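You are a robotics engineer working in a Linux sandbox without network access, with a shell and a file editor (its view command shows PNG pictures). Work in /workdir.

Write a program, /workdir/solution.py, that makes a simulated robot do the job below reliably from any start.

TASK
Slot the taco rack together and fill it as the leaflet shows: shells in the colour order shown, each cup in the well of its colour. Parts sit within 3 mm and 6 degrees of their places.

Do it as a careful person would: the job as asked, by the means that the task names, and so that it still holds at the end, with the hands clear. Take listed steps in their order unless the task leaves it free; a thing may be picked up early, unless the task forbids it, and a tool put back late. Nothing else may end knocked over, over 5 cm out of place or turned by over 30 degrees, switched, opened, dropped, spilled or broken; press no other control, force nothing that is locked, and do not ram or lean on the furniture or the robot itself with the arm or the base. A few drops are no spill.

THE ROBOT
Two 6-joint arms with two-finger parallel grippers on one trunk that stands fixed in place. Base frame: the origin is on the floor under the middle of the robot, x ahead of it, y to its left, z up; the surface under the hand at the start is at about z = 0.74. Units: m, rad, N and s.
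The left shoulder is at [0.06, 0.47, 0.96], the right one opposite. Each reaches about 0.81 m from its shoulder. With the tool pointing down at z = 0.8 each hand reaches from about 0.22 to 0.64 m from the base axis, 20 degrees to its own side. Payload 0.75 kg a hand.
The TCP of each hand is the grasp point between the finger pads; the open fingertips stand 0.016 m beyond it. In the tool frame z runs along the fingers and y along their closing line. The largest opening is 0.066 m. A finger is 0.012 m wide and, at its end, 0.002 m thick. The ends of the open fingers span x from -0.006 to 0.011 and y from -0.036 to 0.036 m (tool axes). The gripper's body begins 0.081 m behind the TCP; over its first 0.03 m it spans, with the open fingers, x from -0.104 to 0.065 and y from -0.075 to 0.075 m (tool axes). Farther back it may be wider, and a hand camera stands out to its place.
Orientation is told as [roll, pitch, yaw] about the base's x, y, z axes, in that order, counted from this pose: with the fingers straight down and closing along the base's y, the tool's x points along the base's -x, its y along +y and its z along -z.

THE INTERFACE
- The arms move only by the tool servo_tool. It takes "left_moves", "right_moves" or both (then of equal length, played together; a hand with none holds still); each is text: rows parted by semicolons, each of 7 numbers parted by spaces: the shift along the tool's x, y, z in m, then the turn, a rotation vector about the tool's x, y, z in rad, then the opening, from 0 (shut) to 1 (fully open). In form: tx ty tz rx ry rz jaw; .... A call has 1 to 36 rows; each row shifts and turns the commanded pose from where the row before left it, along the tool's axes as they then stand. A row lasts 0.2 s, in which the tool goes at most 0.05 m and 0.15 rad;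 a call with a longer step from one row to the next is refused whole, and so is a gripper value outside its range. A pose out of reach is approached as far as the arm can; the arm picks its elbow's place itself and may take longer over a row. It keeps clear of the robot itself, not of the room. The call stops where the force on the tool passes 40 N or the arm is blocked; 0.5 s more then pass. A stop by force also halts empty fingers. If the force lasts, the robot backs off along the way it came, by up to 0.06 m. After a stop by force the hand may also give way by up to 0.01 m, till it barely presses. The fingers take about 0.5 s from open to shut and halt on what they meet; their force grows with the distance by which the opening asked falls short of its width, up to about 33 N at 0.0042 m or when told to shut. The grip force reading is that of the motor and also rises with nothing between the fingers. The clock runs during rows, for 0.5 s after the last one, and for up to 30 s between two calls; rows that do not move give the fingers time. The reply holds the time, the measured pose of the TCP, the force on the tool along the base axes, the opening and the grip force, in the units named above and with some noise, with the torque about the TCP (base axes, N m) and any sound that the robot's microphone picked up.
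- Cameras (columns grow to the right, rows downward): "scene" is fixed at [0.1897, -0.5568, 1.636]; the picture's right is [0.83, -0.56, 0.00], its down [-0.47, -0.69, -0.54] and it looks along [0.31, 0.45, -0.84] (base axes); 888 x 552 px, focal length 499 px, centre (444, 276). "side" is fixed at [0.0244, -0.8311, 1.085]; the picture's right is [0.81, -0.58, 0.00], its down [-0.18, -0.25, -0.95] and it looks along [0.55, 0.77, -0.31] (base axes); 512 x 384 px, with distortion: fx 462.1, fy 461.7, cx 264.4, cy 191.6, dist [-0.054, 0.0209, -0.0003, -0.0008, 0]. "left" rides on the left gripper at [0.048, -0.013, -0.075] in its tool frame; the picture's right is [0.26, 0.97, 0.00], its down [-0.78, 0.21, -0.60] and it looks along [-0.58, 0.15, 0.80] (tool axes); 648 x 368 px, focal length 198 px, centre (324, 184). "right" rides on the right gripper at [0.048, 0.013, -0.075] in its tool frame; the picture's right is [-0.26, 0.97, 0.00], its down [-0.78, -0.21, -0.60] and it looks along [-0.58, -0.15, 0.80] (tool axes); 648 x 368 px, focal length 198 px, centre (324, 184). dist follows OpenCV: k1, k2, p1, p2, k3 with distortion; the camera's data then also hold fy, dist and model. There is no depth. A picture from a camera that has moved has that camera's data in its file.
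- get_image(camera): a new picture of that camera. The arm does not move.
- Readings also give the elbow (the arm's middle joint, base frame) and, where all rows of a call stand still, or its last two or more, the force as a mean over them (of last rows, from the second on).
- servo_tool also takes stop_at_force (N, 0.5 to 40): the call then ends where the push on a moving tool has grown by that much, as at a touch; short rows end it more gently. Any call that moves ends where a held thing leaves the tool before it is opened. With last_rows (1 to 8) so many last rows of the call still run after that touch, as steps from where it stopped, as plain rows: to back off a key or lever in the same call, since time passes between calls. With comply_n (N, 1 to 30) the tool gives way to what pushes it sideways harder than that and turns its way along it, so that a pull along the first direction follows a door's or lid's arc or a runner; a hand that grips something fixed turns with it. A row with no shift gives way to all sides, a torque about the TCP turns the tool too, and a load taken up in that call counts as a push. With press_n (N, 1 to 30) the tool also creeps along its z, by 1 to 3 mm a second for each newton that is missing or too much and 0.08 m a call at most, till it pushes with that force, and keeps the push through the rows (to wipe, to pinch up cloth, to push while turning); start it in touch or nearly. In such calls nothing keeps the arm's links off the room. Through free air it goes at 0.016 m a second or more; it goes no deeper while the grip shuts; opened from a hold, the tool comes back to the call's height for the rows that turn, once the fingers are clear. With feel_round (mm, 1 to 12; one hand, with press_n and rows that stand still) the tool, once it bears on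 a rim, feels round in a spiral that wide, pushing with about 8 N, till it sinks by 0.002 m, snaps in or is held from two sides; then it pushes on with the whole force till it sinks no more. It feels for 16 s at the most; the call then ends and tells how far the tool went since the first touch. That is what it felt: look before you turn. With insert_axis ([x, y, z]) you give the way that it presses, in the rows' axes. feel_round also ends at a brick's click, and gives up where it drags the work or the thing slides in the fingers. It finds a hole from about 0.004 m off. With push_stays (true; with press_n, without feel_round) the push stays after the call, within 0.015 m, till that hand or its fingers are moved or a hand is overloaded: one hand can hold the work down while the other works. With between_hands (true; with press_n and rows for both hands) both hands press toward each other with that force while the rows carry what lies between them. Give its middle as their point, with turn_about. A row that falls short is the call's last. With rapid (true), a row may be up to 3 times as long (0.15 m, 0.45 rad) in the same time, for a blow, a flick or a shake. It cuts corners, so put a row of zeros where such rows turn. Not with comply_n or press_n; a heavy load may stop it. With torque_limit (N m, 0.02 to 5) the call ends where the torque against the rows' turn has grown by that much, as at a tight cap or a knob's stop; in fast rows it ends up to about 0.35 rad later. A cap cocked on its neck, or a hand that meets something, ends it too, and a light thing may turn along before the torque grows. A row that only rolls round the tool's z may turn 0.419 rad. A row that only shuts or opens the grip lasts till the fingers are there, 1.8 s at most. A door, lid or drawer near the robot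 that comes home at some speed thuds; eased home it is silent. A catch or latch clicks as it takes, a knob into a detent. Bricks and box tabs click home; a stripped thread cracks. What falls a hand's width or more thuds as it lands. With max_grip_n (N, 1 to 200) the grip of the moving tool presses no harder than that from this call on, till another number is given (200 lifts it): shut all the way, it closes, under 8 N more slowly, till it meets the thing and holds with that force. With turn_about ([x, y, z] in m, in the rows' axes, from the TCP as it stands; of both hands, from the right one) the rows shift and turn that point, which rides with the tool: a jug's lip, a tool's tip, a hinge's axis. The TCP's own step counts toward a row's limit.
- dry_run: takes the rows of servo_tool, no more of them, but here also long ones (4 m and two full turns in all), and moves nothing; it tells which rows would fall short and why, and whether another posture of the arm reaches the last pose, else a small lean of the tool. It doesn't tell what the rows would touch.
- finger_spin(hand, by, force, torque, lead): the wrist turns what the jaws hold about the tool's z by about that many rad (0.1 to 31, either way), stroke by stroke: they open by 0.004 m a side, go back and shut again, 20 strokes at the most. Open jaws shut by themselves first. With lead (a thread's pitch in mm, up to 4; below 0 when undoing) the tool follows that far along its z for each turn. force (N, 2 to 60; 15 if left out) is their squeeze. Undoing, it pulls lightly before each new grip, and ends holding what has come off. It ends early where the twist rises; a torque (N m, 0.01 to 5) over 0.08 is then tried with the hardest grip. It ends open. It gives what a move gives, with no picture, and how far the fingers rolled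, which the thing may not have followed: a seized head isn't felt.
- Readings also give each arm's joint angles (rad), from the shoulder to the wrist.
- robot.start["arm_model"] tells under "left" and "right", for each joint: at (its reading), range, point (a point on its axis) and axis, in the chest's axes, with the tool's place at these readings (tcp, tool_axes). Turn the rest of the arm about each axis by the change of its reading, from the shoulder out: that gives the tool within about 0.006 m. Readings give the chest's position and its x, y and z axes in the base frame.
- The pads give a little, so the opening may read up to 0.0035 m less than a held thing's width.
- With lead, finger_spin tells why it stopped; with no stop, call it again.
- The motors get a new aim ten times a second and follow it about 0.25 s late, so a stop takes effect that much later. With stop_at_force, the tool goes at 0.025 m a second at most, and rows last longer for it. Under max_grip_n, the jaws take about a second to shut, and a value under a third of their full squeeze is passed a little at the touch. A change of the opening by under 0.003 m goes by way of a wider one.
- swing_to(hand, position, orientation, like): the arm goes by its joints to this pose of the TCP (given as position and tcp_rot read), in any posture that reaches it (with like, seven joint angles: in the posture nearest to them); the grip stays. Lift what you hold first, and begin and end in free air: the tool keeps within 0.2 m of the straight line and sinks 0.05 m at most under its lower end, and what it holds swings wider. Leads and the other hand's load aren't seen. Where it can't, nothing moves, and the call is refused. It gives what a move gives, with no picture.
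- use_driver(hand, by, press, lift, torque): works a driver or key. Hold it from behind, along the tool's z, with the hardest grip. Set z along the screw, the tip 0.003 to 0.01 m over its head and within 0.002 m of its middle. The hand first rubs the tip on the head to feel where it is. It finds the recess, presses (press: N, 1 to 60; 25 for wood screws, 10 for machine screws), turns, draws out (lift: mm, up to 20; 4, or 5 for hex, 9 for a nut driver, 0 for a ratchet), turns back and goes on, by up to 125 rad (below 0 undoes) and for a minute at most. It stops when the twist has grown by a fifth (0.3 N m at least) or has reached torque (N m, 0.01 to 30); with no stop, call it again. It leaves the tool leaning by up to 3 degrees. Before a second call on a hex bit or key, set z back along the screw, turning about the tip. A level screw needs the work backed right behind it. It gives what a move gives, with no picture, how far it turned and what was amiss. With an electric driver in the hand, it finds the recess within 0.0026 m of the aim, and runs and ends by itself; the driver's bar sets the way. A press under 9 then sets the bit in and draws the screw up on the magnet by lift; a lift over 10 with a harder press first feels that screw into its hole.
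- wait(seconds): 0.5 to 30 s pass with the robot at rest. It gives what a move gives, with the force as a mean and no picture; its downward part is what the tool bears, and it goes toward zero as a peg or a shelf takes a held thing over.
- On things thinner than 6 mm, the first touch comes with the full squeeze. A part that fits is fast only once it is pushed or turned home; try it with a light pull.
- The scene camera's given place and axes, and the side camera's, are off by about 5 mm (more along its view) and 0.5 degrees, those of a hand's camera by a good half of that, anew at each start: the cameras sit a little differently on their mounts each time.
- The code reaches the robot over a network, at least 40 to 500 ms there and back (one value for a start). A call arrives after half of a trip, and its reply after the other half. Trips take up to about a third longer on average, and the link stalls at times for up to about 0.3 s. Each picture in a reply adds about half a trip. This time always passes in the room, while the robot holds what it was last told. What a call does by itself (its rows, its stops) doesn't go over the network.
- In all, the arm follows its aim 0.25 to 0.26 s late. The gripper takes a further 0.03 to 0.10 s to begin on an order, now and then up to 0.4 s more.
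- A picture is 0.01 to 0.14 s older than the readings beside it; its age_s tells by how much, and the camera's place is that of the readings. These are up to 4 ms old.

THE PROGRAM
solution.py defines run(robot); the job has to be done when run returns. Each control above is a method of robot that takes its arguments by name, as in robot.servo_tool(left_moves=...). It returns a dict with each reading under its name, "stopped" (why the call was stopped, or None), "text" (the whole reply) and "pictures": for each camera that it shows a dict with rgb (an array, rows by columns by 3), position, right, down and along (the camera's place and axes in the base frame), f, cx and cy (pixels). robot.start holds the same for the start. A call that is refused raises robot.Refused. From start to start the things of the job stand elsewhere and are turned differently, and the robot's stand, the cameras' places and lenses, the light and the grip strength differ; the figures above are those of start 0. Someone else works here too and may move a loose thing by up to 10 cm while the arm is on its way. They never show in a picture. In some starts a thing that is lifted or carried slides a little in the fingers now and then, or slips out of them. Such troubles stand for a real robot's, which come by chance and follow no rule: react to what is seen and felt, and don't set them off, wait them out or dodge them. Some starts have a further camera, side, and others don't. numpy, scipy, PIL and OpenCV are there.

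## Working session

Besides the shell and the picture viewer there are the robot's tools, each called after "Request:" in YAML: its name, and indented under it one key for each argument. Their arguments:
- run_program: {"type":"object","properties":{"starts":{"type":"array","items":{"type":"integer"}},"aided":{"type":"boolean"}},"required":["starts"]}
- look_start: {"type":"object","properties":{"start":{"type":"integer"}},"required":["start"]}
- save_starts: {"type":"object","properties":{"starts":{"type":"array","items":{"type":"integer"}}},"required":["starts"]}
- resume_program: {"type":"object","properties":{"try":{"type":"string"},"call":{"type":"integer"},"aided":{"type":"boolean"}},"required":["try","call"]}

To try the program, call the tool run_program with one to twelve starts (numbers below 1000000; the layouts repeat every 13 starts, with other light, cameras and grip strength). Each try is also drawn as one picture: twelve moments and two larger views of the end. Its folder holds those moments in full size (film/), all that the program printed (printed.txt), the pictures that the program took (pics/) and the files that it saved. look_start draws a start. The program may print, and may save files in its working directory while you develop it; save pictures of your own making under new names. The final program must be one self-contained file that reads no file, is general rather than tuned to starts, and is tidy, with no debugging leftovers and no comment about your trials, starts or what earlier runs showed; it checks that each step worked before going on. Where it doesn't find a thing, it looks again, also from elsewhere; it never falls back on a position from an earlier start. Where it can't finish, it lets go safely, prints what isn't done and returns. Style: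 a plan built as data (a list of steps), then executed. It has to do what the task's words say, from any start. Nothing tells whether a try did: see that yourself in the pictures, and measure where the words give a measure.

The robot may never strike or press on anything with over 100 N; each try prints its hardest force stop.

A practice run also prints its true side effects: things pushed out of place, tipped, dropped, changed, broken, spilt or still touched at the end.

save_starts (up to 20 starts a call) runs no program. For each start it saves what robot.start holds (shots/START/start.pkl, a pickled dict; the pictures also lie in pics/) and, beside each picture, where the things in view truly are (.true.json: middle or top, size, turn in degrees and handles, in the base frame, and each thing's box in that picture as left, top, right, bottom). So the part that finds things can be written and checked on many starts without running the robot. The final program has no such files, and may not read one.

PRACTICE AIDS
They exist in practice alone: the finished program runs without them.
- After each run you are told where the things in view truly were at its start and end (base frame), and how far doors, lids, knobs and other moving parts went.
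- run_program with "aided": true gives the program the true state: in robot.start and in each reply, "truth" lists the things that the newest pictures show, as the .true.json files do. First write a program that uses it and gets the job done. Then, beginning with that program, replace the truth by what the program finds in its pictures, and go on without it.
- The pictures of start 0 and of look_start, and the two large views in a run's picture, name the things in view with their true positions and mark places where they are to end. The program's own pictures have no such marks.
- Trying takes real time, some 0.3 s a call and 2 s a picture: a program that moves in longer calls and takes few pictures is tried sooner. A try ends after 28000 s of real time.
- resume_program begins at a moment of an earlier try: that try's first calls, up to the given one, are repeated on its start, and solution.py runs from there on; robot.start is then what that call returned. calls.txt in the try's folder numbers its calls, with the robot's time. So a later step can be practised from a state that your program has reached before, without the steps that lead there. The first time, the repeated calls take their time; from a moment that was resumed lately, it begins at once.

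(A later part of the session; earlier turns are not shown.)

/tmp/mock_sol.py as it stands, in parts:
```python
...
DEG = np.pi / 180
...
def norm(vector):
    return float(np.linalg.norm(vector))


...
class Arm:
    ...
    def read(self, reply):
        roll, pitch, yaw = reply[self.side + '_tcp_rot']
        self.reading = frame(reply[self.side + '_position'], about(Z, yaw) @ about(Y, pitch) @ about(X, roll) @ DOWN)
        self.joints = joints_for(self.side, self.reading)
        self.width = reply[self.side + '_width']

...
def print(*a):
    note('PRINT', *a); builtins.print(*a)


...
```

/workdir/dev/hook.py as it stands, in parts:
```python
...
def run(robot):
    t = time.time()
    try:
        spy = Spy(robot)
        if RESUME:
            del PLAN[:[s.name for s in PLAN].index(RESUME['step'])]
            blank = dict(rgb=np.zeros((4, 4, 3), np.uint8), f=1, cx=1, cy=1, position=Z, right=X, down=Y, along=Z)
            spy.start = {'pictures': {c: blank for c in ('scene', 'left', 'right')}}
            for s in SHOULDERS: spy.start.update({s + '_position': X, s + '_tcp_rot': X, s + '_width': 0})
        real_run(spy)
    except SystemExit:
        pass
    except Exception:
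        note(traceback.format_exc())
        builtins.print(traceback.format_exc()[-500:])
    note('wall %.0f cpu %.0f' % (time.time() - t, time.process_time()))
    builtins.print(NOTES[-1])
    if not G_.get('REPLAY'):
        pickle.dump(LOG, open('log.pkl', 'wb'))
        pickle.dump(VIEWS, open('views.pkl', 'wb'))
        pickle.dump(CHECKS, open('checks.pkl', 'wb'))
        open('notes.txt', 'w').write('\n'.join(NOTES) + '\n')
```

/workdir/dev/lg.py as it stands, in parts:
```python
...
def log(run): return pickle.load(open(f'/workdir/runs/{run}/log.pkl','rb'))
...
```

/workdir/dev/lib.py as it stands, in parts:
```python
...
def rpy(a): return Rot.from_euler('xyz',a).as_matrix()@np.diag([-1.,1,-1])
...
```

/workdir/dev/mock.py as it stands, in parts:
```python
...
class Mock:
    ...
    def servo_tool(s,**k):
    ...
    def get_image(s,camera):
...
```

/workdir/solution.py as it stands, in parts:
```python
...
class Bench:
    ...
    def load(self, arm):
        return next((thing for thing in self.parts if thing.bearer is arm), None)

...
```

View /workdir/dev/v/a.png

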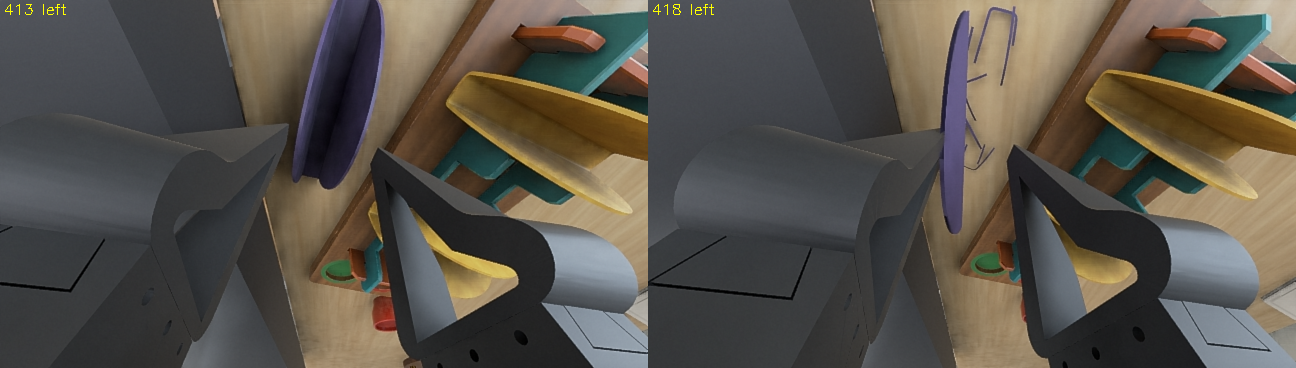

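```bash
cd /workdir/dev; grep -n -B9 -A8 -m1 "STOPPED" ../runs/025_start139/notes.txt | cut -c1-190; cat > t1.py <<'E'
exec(open('/workdir/dev/lg.py').read())
import re
# every held thing: width and grip force while held; report jumps
for run in sorted(glob.glob('/workdir/runs/025_*')):
    L=log(run.split('/')[-1]); last={}; out=[]
    for c,(n,k,r) in enumerate(L):
        if n!='servo_tool': continue
        s=list(k)[0][:-6]; jaw=float(list(k.values())[0].split()[-1]); w=r[s+'_width']*1e3; f=r[s+'_finger_force']
        if s in last and last[s][0]==jaw and jaw<.5 and abs(w-last[s][1])>.45: out.append('%d%s j%.1f %.1f/%.0f>%.1f/%.0f'%(c,s[0],jaw*66,*last[s][1:],w,f))
        last[s]=(jaw,w,f)
    print(run[-3:],' | '.join(out))
L=log('025_start132')
print([ (c,list(k)[0][0],round(float(list(k.values())[0].split()[-1])*66,1),round(r[list(k)[0][:-6]+'_width']*1e3,1)) for c,(n,k,r) in enumerate(L) if n=='servo_tool' and list(k)[0][0]=='l' and c>270 and .4<float(list(k.values())[0].split()[-1])<.9])
E
python t1.py
```

```text
343-[541 1181s]   meas purple shell 2 sup 0.75 d [-0.2  0.1  0.2][ 0.1  0.4 -0.1] seat [ 0.1 -0.8  0.2][-0.2  0.4  0.1] T[-2 -3 -1] y0 t0 B T[-2  2  0] y0 t0
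344-[541 1181s]   meas purple shell 2 sup 0.74 d [-0. -0.  0.][-0.1  0.  -0.1] seat [ 0.1 -0.8  0. ][-0.1  0.   0.1] T[-2 -3 -1] y0 t0 B T[-2  2  0] y0 t0
345-[541 1181s] SITS a purple shell in bay 4 True
346-[541 1181s] STEP set in the red cup
347-[541 1181s] pick red cup left cost 8.81 grip 2 [23.9  5.7]
348-[543 1187s]   fit l red cup merit 0.81 sup 0.85 84 [0.2 0.1 0. ][-0.  0.  0.] T[-1 -1  0] y-0 t0
349-[545 1189s]   fit l red cup merit 0.74 sup 0.71 105 [ 0.   0.1 -0.3][ 0.  0. -0.] T[-1 -1  0] y-0 t0
350-[546 1192s]   settle l 1 [-0.1 -0.6  2. ][-0.2 -0.2 -0.1] bias [ 1.7 -1.8  3.8][-0.5 -0.2 -0. ]
351-[548 1196s]   shut 55.00 [ 0.5 -0.   1.6][-0.2  0.2  0.1]
352:[549 1199s] STOPPED stopped in row 7 (left hand): the held thing left the tool; the commanded pose is now the measured one
353-[549 1199s] PRINT set in the red cup: the left arm stopped: stopped in row 7 (left hand): the held thing left the tool; the commanded pose is now the measured one
354-[551 1202s]   meas red cup 1 sup 0.00 d [0. 0. 0.][0. 0. 0.]  T[ -1   0 143] y-0 t0 B T[-2  2  0] y0 t0
355-[551 1202s] swing left
356-[552 1204s] RECOVERED
357-[556 1220s]   cand red cup 0.70 [ 49 -57] T[ 244 -616    0] y0 t0 | 0.37 [50  3] T[251 -19   0] y0 t0 | 0.33 [51  6] T[265  12   0] y0 t0
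358-[559 1229s]   cand red cup 0.75 [25  5] T[-1  3  0] y0 t0 | 0.68 [ 49 -57] T[ 242 -616    0] y0 t0 | 0.37 [50  3] T[240 -78   0] y0 t0
359-[559 1229s] pick red cup right cost 0.00 grip 1 [24.6  5.3]
360-[561 1238s]   fit r red cup merit 0.72 sup 0.67 63 [ 1.3 -0.3 -0. ][-0.  -0.   0.1] T[1 2 0] y0 t0
130 
131 
132 417l j32.2 32.5/0>31.7/0
133 
134 
135 
136 
137 
138 
139 549l j0.0 55.0/21>0.0/16
140 
141 
[(288, 'l', 45.0, 44.5), (290, 'l', 45.0, 44.5), (291, 'l', 45.0, 44.5), (292, 'l', 32.2, 32.5), (293, 'l', 32.2, 32.8), (295, 'l', 32.2, 32.8), (300, 'l', 32.2, 32.8), (301, 'l', 32.2, 32.8), (302, 'l', 32.2, 32.8), (303, 'l', 32.2, 32.8), (306, 'l', 32.2, 32.8), (307, 'l', 32.2, 32.8), (308, 'l', 32.2, 32.8), (309, 'l', 32.2, 32.8), (312, 'l', 32.2, 32.8), (315, 'l', 32.2, 32.8), (318, 'l', 32.2, 32.5), (323, 'l', 38.0, 37.6), (324, 'l', 38.0, 37.6), (325, 'l', 45.0, 44.5), (326, 'l', 45.0, 44.5), (341, 'l', 45.0, 44.5), (412, 'l', 45.0, 44.5), (414, 'l', 45.0, 44.5), (415, 'l', 45.0, 44.5), (416, 'l', 32.2, 32.5), (417, 'l', 32.2, 31.7), (419, 'l', 32.2, 31.7), (425, 'l', 32.2, 31.7), (427, 'l', 32.2, 31.7), (430, 'l', 32.2, 31.7), (433, 'l', 32.2, 31.7)]
```

```bash
cd /workdir/dev; python - <<'E'
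import pickle
L=pickle.load(open('/workdir/runs/025_start132/log.pkl','rb'))
rows=L[417][1]['left_moves']
open('/workdir/solution.py','w').write('''ROWS=%r
def run(robot):
    rows=ROWS.split(';'); still='0 0 0 0 0 0 '+rows[0].split()[-1]
    for row in rows+[still]*4:
        r=robot.servo_tool(left_moves=row)
        t=[x for x in robot.get_image(camera='left').get('truth',[]) if x['name']=='taco shell' and abs(x['centre'][0]-.24)<.03]
        print(r['clock'],r['left_position'][2],r['left_width'],r['left_finger_force'],r['stopped'],'heard' in r['text'],[(x['centre'],x['tilt']) for x in t])
'''%rows)
E
sed -n 415,419p ../runs/025_start132/calls.txt | cut -c1-150
```

```text
415 990.2 s servo_tool
416 991.7 s servo_tool
417 994.4 s servo_tool
418 994.8 s get_image
419 1001.9 s servo_tool
```

Request:
resume_program:
  try: "025_start132"
  call: 416
  aided: true

```text
start 132: the program ran to its end; ended at 1014 s after 26 calls; force stops 0; side effects: taco shell1 broken; bit~0/7 is still touched; picture: runs/026_start132/film.png
truly, at the start (base frame, m): taco board middle [0.634, -0.09, 0.749], turned -91.0 degrees; cross foot middle [0.58, 0.207, 0.767], turned -102.0 degrees; notched rail middle [0.595, 0.275, 0.768], turned -12.0 degrees; cross foot middle [0.572, 0.173, 0.767], turned -102.0 degrees; notched rail middle [0.587, 0.241, 0.768], turned -12.0 degrees; taco shell middle [0.7, -0.462, 0.771], turned -66.0 degrees; taco shell middle [0.634, -0.345, 0.771], turned -102.0 degrees; taco shell middle [0.477, -0.293, 0.771], turned 37.0 degrees; taco shell middle [0.492, -0.453, 0.771], turned 37.0 degrees; guacamole cup middle [0.46, 0.053, 0.76], turned -24.0 degrees; salsa cup middle [0.479, -0.097, 0.76], turned -12.0 degrees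; slotted holder middle [0.583, 0.224, 0.751], turned -102.0 degrees
truly, at the end (base frame, m): taco board middle [0.335, -0.004, 0.749], turned -111.0 degrees; cross foot middle [0.39, 0.134, 0.772], turned -111.0 degrees; notched rail middle [0.321, 0.04, 0.78], turned -111.0 degrees; cross foot middle [0.308, -0.076, 0.772], turned -111.0 degrees; notched rail middle [0.377, 0.018, 0.78], turned -111.0 degrees; taco shell middle [0.339, 0.006, 0.803], turned -111.0 degrees; taco shell middle [-1.45, 10.449, -59.969], turned -15.0 degrees; taco shell middle [0.375, 0.1, 0.803], turned -112.0 degrees; taco shell middle [0.492, -0.453, 0.771], turned 37.0 degrees; guacamole cup middle [0.387, 0.235, 0.76], turned -4.0 degrees; salsa cup middle [0.341, -0.241, 0.76], turned -56.0 degrees; slotted holder middle [0.583, 0.224, 0.751], turned -102.0 degrees
992.8 0.7839 0.0328 0.2 None False [([0.234, 0.106, 0.771], 1)]
994.5 0.7907 0.0325 0.1 None False [([0.234, 0.106, 0.771], 1)]
996.6 0.7985 0.0317 0.1 None True []
998.2 0.806 0.0317 0.2 None False []
1000.0 0.816 0.0317 0.1 None False []
1001.6 0.8245 0.0317 0.0 None False []
1003.2 0.8306 0.0317 0.0 None False []
1004.8 0.8365 0.0317 0.1 None False []
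1006.4 0.8377 0.0317 0.0 None False []
1008.0 0.8382 0.0317 0.1 None False []
1009.7 0.8389 0.0317 0.0 None False []
1011.3 0.8394 0.0317 0.0 None False []
1013.0 0.8398 0.0317 0.1 None False []
```

```bash
cd /workdir/dev; cat > /workdir/solution.py <<'E'
def run(robot):
    for i in range(16):
        r=robot.servo_tool(left_moves='0 0 %f 0 0 0 0.487879'%(-0.003 if i<2 else -0.001 if i<12 else -0.004))
        t=[x for x in robot.get_image(camera='left').get('truth',[]) if x['name']=='taco shell' and abs(x['centre'][0]-.24)<.03]
        print(r['left_position'],r['left_force'],r['left_width'],r['left_finger_force'],'heard' in r['text'],[(x['centre'],x['tilt']) for x in t])
        if 'heard' in r['text']: break
E
```

```text
(no output)
```

Request:
resume_program:
  try: "025_start132"
  call: 416
  aided: true

```text
start 132: the program ran to its end; ended at 1018 s after 32 calls; force stops 0; side effects: taco shell1 broken; bit~0/7 is still touched; picture: runs/027_start132/film.png
truly, at the start (base frame, m): taco board middle [0.634, -0.09, 0.749], turned -91.0 degrees; cross foot middle [0.58, 0.207, 0.767], turned -102.0 degrees; notched rail middle [0.595, 0.275, 0.768], turned -12.0 degrees; cross foot middle [0.572, 0.173, 0.767], turned -102.0 degrees; notched rail middle [0.587, 0.241, 0.768], turned -12.0 degrees; taco shell middle [0.7, -0.462, 0.771], turned -66.0 degrees; taco shell middle [0.634, -0.345, 0.771], turned -102.0 degrees; taco shell middle [0.477, -0.293, 0.771], turned 37.0 degrees; taco shell middle [0.492, -0.453, 0.771], turned 37.0 degrees; guacamole cup middle [0.46, 0.053, 0.76], turned -24.0 degrees; salsa cup middle [0.479, -0.097, 0.76], turned -12.0 degrees; slotted holder middle [0.583, 0.224, 0.751],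 turned -102.0 degrees
truly, at the end (base frame, m): taco board middle [0.335, -0.004, 0.749], turned -111.0 degrees; cross foot middle [0.39, 0.134, 0.772], turned -111.0 degrees; notched rail middle [0.321, 0.04, 0.78], turned -111.0 degrees; cross foot middle [0.308, -0.076, 0.772], turned -111.0 degrees; notched rail middle [0.377, 0.018, 0.78], turned -111.0 degrees; taco shell middle [0.339, 0.006, 0.803], turned -111.0 degrees; taco shell middle [-1.451, 10.45, -59.969], turned -15.0 degrees; taco shell middle [0.375, 0.1, 0.803], turned -112.0 degrees; taco shell middle [0.492, -0.453, 0.771], turned 37.0 degrees; guacamole cup middle [0.387, 0.235, 0.76], turned -4.0 degrees; salsa cup middle [0.341, -0.241, 0.76], turned -56.0 degrees; slotted holder middle [0.583, 0.224, 0.751], turned -102.0 degrees
[0.2372, 0.1098, 0.7833] [0.0, -0.4, -0.1] 0.0328 0.2 False [([0.234, 0.105, 0.771], 0)]
[0.2372, 0.1106, 0.7833] [0.4, -1.3, -1.1] 0.0328 0.1 False [([0.234, 0.106, 0.771], 0)]
[0.237, 0.1111, 0.7833] [0.1, -2.7, -1.3] 0.0328 0.1 False [([0.234, 0.106, 0.771], 0)]
[0.237, 0.1113, 0.7833] [1.1, -1.7, -1.1] 0.0328 0.0 False [([0.233, 0.106, 0.771], 0)]
[0.2364, 0.1125, 0.7833] [0.0, -1.0, -1.4] 0.0325 0.1 False [([0.233, 0.106, 0.771], 1)]
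[0.2362, 0.113, 0.7837] [-0.4, 0.8, -1.3] 0.0325 0.1 False [([0.233, 0.107, 0.771], 1)]
[0.2363, 0.1128, 0.7839] [0.5, -0.6, -2.2] 0.0325 0.1 False [([0.233, 0.106, 0.771], 1)]
[0.2362, 0.1131, 0.7842] [0.2, 0.0, -2.0] 0.0325 0.1 False [([0.232, 0.107, 0.771], 1)]
[0.2363, 0.1132, 0.7845] [1.1, -0.4, -2.2] 0.0325 0.1 False [([0.232, 0.107, 0.771], 1)]
[0.236, 0.1139, 0.7849] [0.9, -0.8, -3.1] 0.0325 0.1 False [([0.232, 0.107, 0.771], 2)]
[0.236, 0.1136, 0.7867] [0.1, -1.2, -2.0] 0.0325 0.0 False [([0.232, 0.107, 0.771], 2)]
[0.2361, 0.1135, 0.7871] [0.1, -1.0, -1.8] 0.0325 0.0 False [([0.232, 0.107, 0.771], 1)]
[0.236, 0.1139, 0.79] [0.8, -2.1, -2.3] 0.0325 0.0 False [([0.232, 0.107, 0.771], 2)]
[0.2357, 0.1145, 0.7938] [1.2, -1.5, -0.7] 0.0328 0.2 False []
[0.236, 0.1142, 0.7985] [0.6, -1.3, -3.0] 0.0319 0.2 False []
[0.2357, 0.1149, 0.8016] [0.7, 0.0, -3.7] 0.0319 0.1 False []
```

```bash
cd /workdir/dev; cat > /workdir/solution.py <<'E'
def run(robot):
    def show(r):
        t=[x for x in robot.get_image(camera='left').get('truth',[]) if x['name']=='taco shell' and abs(x['centre'][0]-.24)<.03]
        print(r['left_position'],r['left_width'],r['left_finger_force'],'heard' in r['text'],[(x['centre'],x['tilt']) for x in t])
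    show(robot.servo_tool(left_moves='0 0 0 0 0 0 0.487879',max_grip_n=2))
    for i in range(6):
        show(robot.servo_tool(left_moves='0 0 -0.008 0 0 0 0.487879'))
E
```

```text
(no output)
```

Request:
resume_program:
  try: "025_start132"
  call: 416
  aided: true

```text
start 132: the program ran to its end; ended at 1003 s after 14 calls; force stops 0; side effects: taco shell1 is still touched; picture: runs/028_start132/film.png
truly, at the start (base frame, m): taco board middle [0.634, -0.09, 0.749], turned -91.0 degrees; cross foot middle [0.58, 0.207, 0.767], turned -102.0 degrees; notched rail middle [0.595, 0.275, 0.768], turned -12.0 degrees; cross foot middle [0.572, 0.173, 0.767], turned -102.0 degrees; notched rail middle [0.587, 0.241, 0.768], turned -12.0 degrees; taco shell middle [0.7, -0.462, 0.771], turned -66.0 degrees; taco shell middle [0.634, -0.345, 0.771], turned -102.0 degrees; taco shell middle [0.477, -0.293, 0.771], turned 37.0 degrees; taco shell middle [0.492, -0.453, 0.771], turned 37.0 degrees; guacamole cup middle [0.46, 0.053, 0.76], turned -24.0 degrees; salsa cup middle [0.479, -0.097, 0.76], turned -12.0 degrees; slotted holder middle [0.583, 0.224, 0.751], turned -102.0 degrees
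truly, at the end (base frame, m): taco board middle [0.335, -0.004, 0.749], turned -111.0 degrees; cross foot middle [0.39, 0.134, 0.772], turned -111.0 degrees; notched rail middle [0.321, 0.04, 0.78], turned -111.0 degrees; cross foot middle [0.308, -0.076, 0.772], turned -111.0 degrees; notched rail middle [0.377, 0.018, 0.78], turned -111.0 degrees; taco shell middle [0.339, 0.006, 0.803], turned -111.0 degrees; taco shell middle [0.23, 0.107, 0.796], turned -15.0 degrees; taco shell middle [0.375, 0.1, 0.803], turned -112.0 degrees; taco shell middle [0.492, -0.453, 0.771], turned 37.0 degrees; guacamole cup middle [0.387, 0.235, 0.76], turned -4.0 degrees; salsa cup middle [0.341, -0.241, 0.76], turned -56.0 degrees; slotted holder middle [0.583, 0.224, 0.751], turned -102.0 degrees
[0.2375, 0.1092, 0.7832] 0.0328 0.2 False [([0.234, 0.105, 0.771], 0)]
[0.2361, 0.1122, 0.7831] 0.0328 0.1 False [([0.233, 0.106, 0.771], 0)]
[0.2357, 0.1138, 0.7874] 0.0325 0.1 False [([0.231, 0.107, 0.771], 2)]
[0.2352, 0.1155, 0.7942] 0.0328 0.5 False [([0.23, 0.108, 0.772], 2)]
[0.2353, 0.1152, 0.8019] 0.0328 0.7 False [([0.23, 0.108, 0.78], 2)]
[0.2356, 0.1144, 0.81] 0.0328 0.5 False [([0.23, 0.107, 0.788], 2)]
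[0.2353, 0.1142, 0.8176] 0.0328 0.2 False [([0.23, 0.107, 0.796], 2)]
```

```bash
cd /workdir/dev; sed -i 's/,max_grip_n=2//' /workdir/solution.py; cat /workdir/solution.py | head -5 | tail -1
```

```text
    show(robot.servo_tool(left_moves='0 0 0 0 0 0 0.487879'))
```

Request:
resume_program:
  try: "025_start132"
  call: 416
  aided: true

```text
start 132: the program ran to its end; ended at 1003 s after 14 calls; force stops 0; side effects: taco shell1 is still touched; picture: runs/029_start132/film.png
truly, at the start (base frame, m): taco board middle [0.634, -0.09, 0.749], turned -91.0 degrees; cross foot middle [0.58, 0.207, 0.767], turned -102.0 degrees; notched rail middle [0.595, 0.275, 0.768], turned -12.0 degrees; cross foot middle [0.572, 0.173, 0.767], turned -102.0 degrees; notched rail middle [0.587, 0.241, 0.768], turned -12.0 degrees; taco shell middle [0.7, -0.462, 0.771], turned -66.0 degrees; taco shell middle [0.634, -0.345, 0.771], turned -102.0 degrees; taco shell middle [0.477, -0.293, 0.771], turned 37.0 degrees; taco shell middle [0.492, -0.453, 0.771], turned 37.0 degrees; guacamole cup middle [0.46, 0.053, 0.76], turned -24.0 degrees; salsa cup middle [0.479, -0.097, 0.76], turned -12.0 degrees; slotted holder middle [0.583, 0.224, 0.751], turned -102.0 degrees
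truly, at the end (base frame, m): taco board middle [0.335, -0.004, 0.749], turned -111.0 degrees; cross foot middle [0.39, 0.134, 0.772], turned -111.0 degrees; notched rail middle [0.321, 0.04, 0.78], turned -111.0 degrees; cross foot middle [0.308, -0.076, 0.772], turned -111.0 degrees; notched rail middle [0.377, 0.018, 0.78], turned -111.0 degrees; taco shell middle [0.339, 0.006, 0.803], turned -111.0 degrees; taco shell middle [0.23, 0.106, 0.796], turned -15.0 degrees; taco shell middle [0.375, 0.1, 0.803], turned -112.0 degrees; taco shell middle [0.492, -0.453, 0.771], turned 37.0 degrees; guacamole cup middle [0.387, 0.235, 0.76], turned -4.0 degrees; salsa cup middle [0.341, -0.241, 0.76], turned -56.0 degrees; slotted holder middle [0.583, 0.224, 0.751], turned -102.0 degrees
[0.2375, 0.1092, 0.7832] 0.0328 0.2 False [([0.234, 0.105, 0.771], 0)]
[0.2361, 0.1122, 0.7831] 0.0328 0.1 False [([0.233, 0.106, 0.771], 0)]
[0.2357, 0.1138, 0.7874] 0.0325 0.1 False [([0.231, 0.107, 0.771], 2)]
[0.2352, 0.1155, 0.7942] 0.0328 0.5 False [([0.23, 0.108, 0.772], 2)]
[0.2353, 0.1152, 0.8021] 0.0328 0.7 False [([0.23, 0.108, 0.781], 2)]
[0.2357, 0.1141, 0.8103] 0.0328 0.5 False [([0.23, 0.107, 0.788], 2)]
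[0.2354, 0.114, 0.8169] 0.0328 0.2 False [([0.23, 0.107, 0.795], 2)]
```

```bash
cd /workdir/dev; cat > /tmp/cyc.py <<'E'
import numpy as np
OPENINGS=%s
def run(robot):
    rng=np.random.default_rng(1); off=np.zeros(3)
    def rows(v,n,j): return ';'.join(['%%f %%f %%f 0 0 0 %%f'%%(*(np.array(v)/n),j/66)]*n)
    def shell():
        t=[x for x in robot.get_image(camera='left').get('truth',[]) if x['name']=='taco shell' and abs(x['centre'][0]-.24)<.04 and x['centre'][1]>0.05]
        return t and (t[0]['centre'],t[0]['tilt'])
    for j,n in OPENINGS:
        out=[]
        for i in range(n):
            new=rng.normal(0,[.002,.001,0])
            robot.servo_tool(left_moves=rows(new-off,1,40)+';'+rows((0,0,0),1,40)); off=new
            a=robot.servo_tool(left_moves=rows((0,0,0),2,j))
            b=robot.servo_tool(left_moves=rows((0,0,-.036),6,j))
            s=shell()
            out.append('%%.1f/%%.1f>%%.1f/%%.1f:%%s'%%(a['left_width']*1e3,a['left_finger_force'],b['left_width']*1e3,b['left_finger_force'],s and round((b['left_position'][2]-s[0][2])*1e3)))
            if not s: break
            robot.servo_tool(left_moves=rows((0,0,.036),6,j))
        print(j,' '.join(out))
        if not s: break
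E
python - <<'E'
open('/workdir/solution.py','w').write(open('/tmp/cyc.py').read()%'[(31.2,12),(30.5,10),(33,10),(32.2,14)]')
E
```

```text
(no output)
```

Request:
resume_program:
  try: "025_start132"
  call: 416
  aided: true

```text
start 132: the program ran to its end; ended at 998 s after 4 calls; force stops 0; side effects: taco shell1 broken; picture: runs/030_start132/film.png
truly, at the start (base frame, m): taco board middle [0.634, -0.09, 0.749], turned -91.0 degrees; cross foot middle [0.58, 0.207, 0.767], turned -102.0 degrees; notched rail middle [0.595, 0.275, 0.768], turned -12.0 degrees; cross foot middle [0.572, 0.173, 0.767], turned -102.0 degrees; notched rail middle [0.587, 0.241, 0.768], turned -12.0 degrees; taco shell middle [0.7, -0.462, 0.771], turned -66.0 degrees; taco shell middle [0.634, -0.345, 0.771], turned -102.0 degrees; taco shell middle [0.477, -0.293, 0.771], turned 37.0 degrees; taco shell middle [0.492, -0.453, 0.771], turned 37.0 degrees; guacamole cup middle [0.46, 0.053, 0.76], turned -24.0 degrees; salsa cup middle [0.479, -0.097, 0.76], turned -12.0 degrees; slotted holder middle [0.583, 0.224, 0.751], turned -102.0 degrees
truly, at the end (base frame, m): taco board middle [0.335, -0.004, 0.749], turned -111.0 degrees; cross foot middle [0.39, 0.134, 0.772], turned -111.0 degrees; notched rail middle [0.321, 0.04, 0.78], turned -111.0 degrees; cross foot middle [0.308, -0.076, 0.772], turned -111.0 degrees; notched rail middle [0.377, 0.018, 0.78], turned -111.0 degrees; taco shell middle [0.339, 0.006, 0.803], turned -111.0 degrees; taco shell middle [-1.45, 10.449, -59.969], turned -15.0 degrees; taco shell middle [0.375, 0.1, 0.803], turned -112.0 degrees; taco shell middle [0.492, -0.453, 0.771], turned 37.0 degrees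; guacamole cup middle [0.387, 0.235, 0.76], turned -4.0 degrees; salsa cup middle [0.341, -0.241, 0.76], turned -56.0 degrees; slotted holder middle [0.583, 0.224, 0.751], turned -102.0 degrees
31.2 31.5/0.0>30.9/0.1:[]
```

```bash
cd /workdir/dev; cat > t1.py <<'E'
exec(open('/workdir/dev/lg.py').read())
import re
for run in sorted(glob.glob('/workdir/runs/025_*')):
    L=log(run.split('/')[-1]); 
    if run[-3:] in('131','136','138','141'): continue
    print(run[-3:]); k=0
    for l in open(run+'/notes.txt'):
        m=re.match(r'\[(\d+) .*shut (\d+\.\d)',l)
        if not m or not (31<float(m[2])<33): continue
        k+=1
        if k>7: break
        c=int(m[1]); s=list(L[c][1])[0][:-6]; r=L[c][2]; jaw=list(L[c][1].values())[0].split()[-1]; z0=r[s+'_position'][2]; out=[]
        for n,kk,rr in L[c+1:]:
            if n=='servo_tool':
                if list(kk)[0][:-6]==s and list(kk.values())[0].split()[-1]!=jaw: break
                r=rr
            elif n=='get_image' and kk['camera']==s:
                ts=[t for t in rr['truth'] if t['name']=='taco shell']
                if not ts: continue
                t=min(ts,key=lambda t:norm(np.subtract(t['centre'],r[s+'_position'])))
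                out.append('%.0f/%.1f'%((r[s+'_position'][2]-t['centre'][2])*1e3,r[s+'_finger_force']))
        print('   ',c,s[0],m[2],'tilt %.0f'%(np.arccos(-rpy(L[c][2][s+'_tcp_rot'])[2,2])/DEG),'grip %.0f'%((z0-.771)*1e3),' '.join(out[:9]))
E
python t1.py
```

```text
130
    283 r 32.0 tilt 10 grip 11 23/0.4
    300 l 32.0 tilt 1 grip 13 20/0.7 23/0.1 22/0.3 22/0.4 20/0.0 20/0.0 22/0.4 23/0.6 22/0.3
    406 l 32.0 tilt 1 grip 12 22/0.5 23/0.1 22/0.2 23/0.5 23/0.4 19/0.0 19/0.0
    445 r 32.0 tilt 44 grip 7 16/0.0
    464 l 32.0 tilt 1 grip 13 22/0.5 22/0.0 22/0.1 21/0.7 21/0.5 17/0.1 17/0.1
    504 r 32.0 tilt 14 grip 15 25/0.0
    523 l 32.0 tilt 1 grip 12 21/0.2 22/0.3 22/0.1 22/0.1 17/0.0 17/0.0
132
    275 r 31.9 tilt 12 grip 12 23/0.2
    292 l 32.5 tilt 3 grip 12 22/0.1 23/0.5 24/0.3 23/0.3 23/0.1 23/0.2 19/0.1 19/0.1
    338 r 31.9 tilt 24 grip 9 23/0.1 24/0.5 23/0.2 24/0.4 24/0.3 20/0.1 20/0.1 22/0.7 23/0.3
    398 r 31.9 tilt 12 grip 9 24/0.0
    416 l 32.5 tilt 3 grip 12 35/0.0 73/0.0 73/0.0 99/0.1
133
    333 r 32.0 tilt 5 grip 12 23/0.3
    348 r 32.0 tilt 34 grip 7 16/0.3
    366 l 31.7 tilt 4 grip 16 25/0.0 25/0.5 26/0.0 25/0.3 25/0.0 25/0.4 22/0.0 22/0.0
    431 r 32.0 tilt 45 grip 7 16/0.0
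134
    49 r 32.0 tilt 1 grip 11 24/0.1
    315 r 32.0 tilt 1 grip 13 22/0.3 23/0.4 23/0.4 23/0.4 24/0.2 23/0.2 19/0.0 19/0.0
    364 r 32.0 tilt 23 grip 8 19/0.2 22/0.8 22/0.1 22/0.1 18/0.1 18/0.1
    400 r 32.0 tilt 13 grip 12 25/0.1 24/0.2 24/0.4 24/0.3 18/0.1 18/0.1 23/0.1 23/0.4 23/0.7
    449 r 32.0 tilt 35 grip 9 22/0.2 22/0.2 22/0.5 22/0.9 21/0.2 13/0.0 13/0.0 21/0.1 21/0.0
135
    235 r 31.9 tilt 3 grip 10 23/0.0
    251 r 31.9 tilt 2 grip 11 21/0.2
    267 r 31.9 tilt 2 grip 12 22/0.2
    284 r 31.9 tilt 2 grip 13 22/0.6
    299 r 31.9 tilt 2 grip 14 23/0.1
    314 r 31.9 tilt 2 grip 12 23/0.4
    329 r 31.9 tilt 2 grip 12 22/0.2
137
    218 r 31.9 tilt 2 grip 14 23/0.1 22/0.7 22/0.3 22/0.4 22/0.0 23/0.0 19/0.0 19/0.0
    262 r 31.9 tilt 14 grip 10 24/0.4 22/0.1 22/0.5 22/0.3 19/0.0 19/0.0 21/0.2 22/0.0 23/0.3
    333 r 31.9 tilt 2 grip 12 23/0.1 22/0.2 22/0.2 22/0.0 20/0.0 20/0.0
    369 r 31.9 tilt 26 grip 10 24/0.5 21/0.5 21/0.4 21/0.4 18/0.0 18/0.0 21/0.5 21/1.0 21/0.3
139
    261 l 32.0 tilt 12 grip 6 20/0.6 21/0.1 21/0.1 21/0.0 21/0.0 20/0.2 21/0.2 21/0.1 21/0.1
    335 r 32.0 tilt 34 grip 4 19/0.1 20/0.4 20/0.4 21/0.0 21/0.1 21/0.4 17/0.1 17/0.1 20/0.2
    421 r 32.0 tilt 1 grip 13 23/0.2
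    439 l 32.0 tilt 3 grip 10 19/0.3 21/0.1 21/0.3 22/0.6 22/0.2 22/0.6 19/0.1 19/0.1 22/0.1
    494 r 32.0 tilt 12 grip 10 22/0.3
    513 l 32.0 tilt 3 grip 11 19/0.4 22/0.1 22/0.0 21/0.4 17/0.0 17/0.0
140
    50 r 32.1 tilt 10 grip 11 23/0.0
    313 r 32.1 tilt 22 grip 7 18/0.3
    331 l 32.1 tilt 35 grip 8 19/0.3 19/0.0 20/0.4 19/0.5 20/0.0 17/0.0 17/0.0
    370 r 32.1 tilt 13 grip 12 24/0.4 24/0.2 24/0.4 23/0.3 24/0.1 22/0.1 22/0.1
    413 l 32.1 tilt 1 grip 11 23/0.2 23/0.3 24/0.4 23/0.5 18/0.0 18/0.0
    448 r 32.1 tilt 24 grip 9 22/0.0 22/0.6 22/0.5 22/0.1 18/0.0 18/0.0 22/0.1 21/0.3 22/0.0
```

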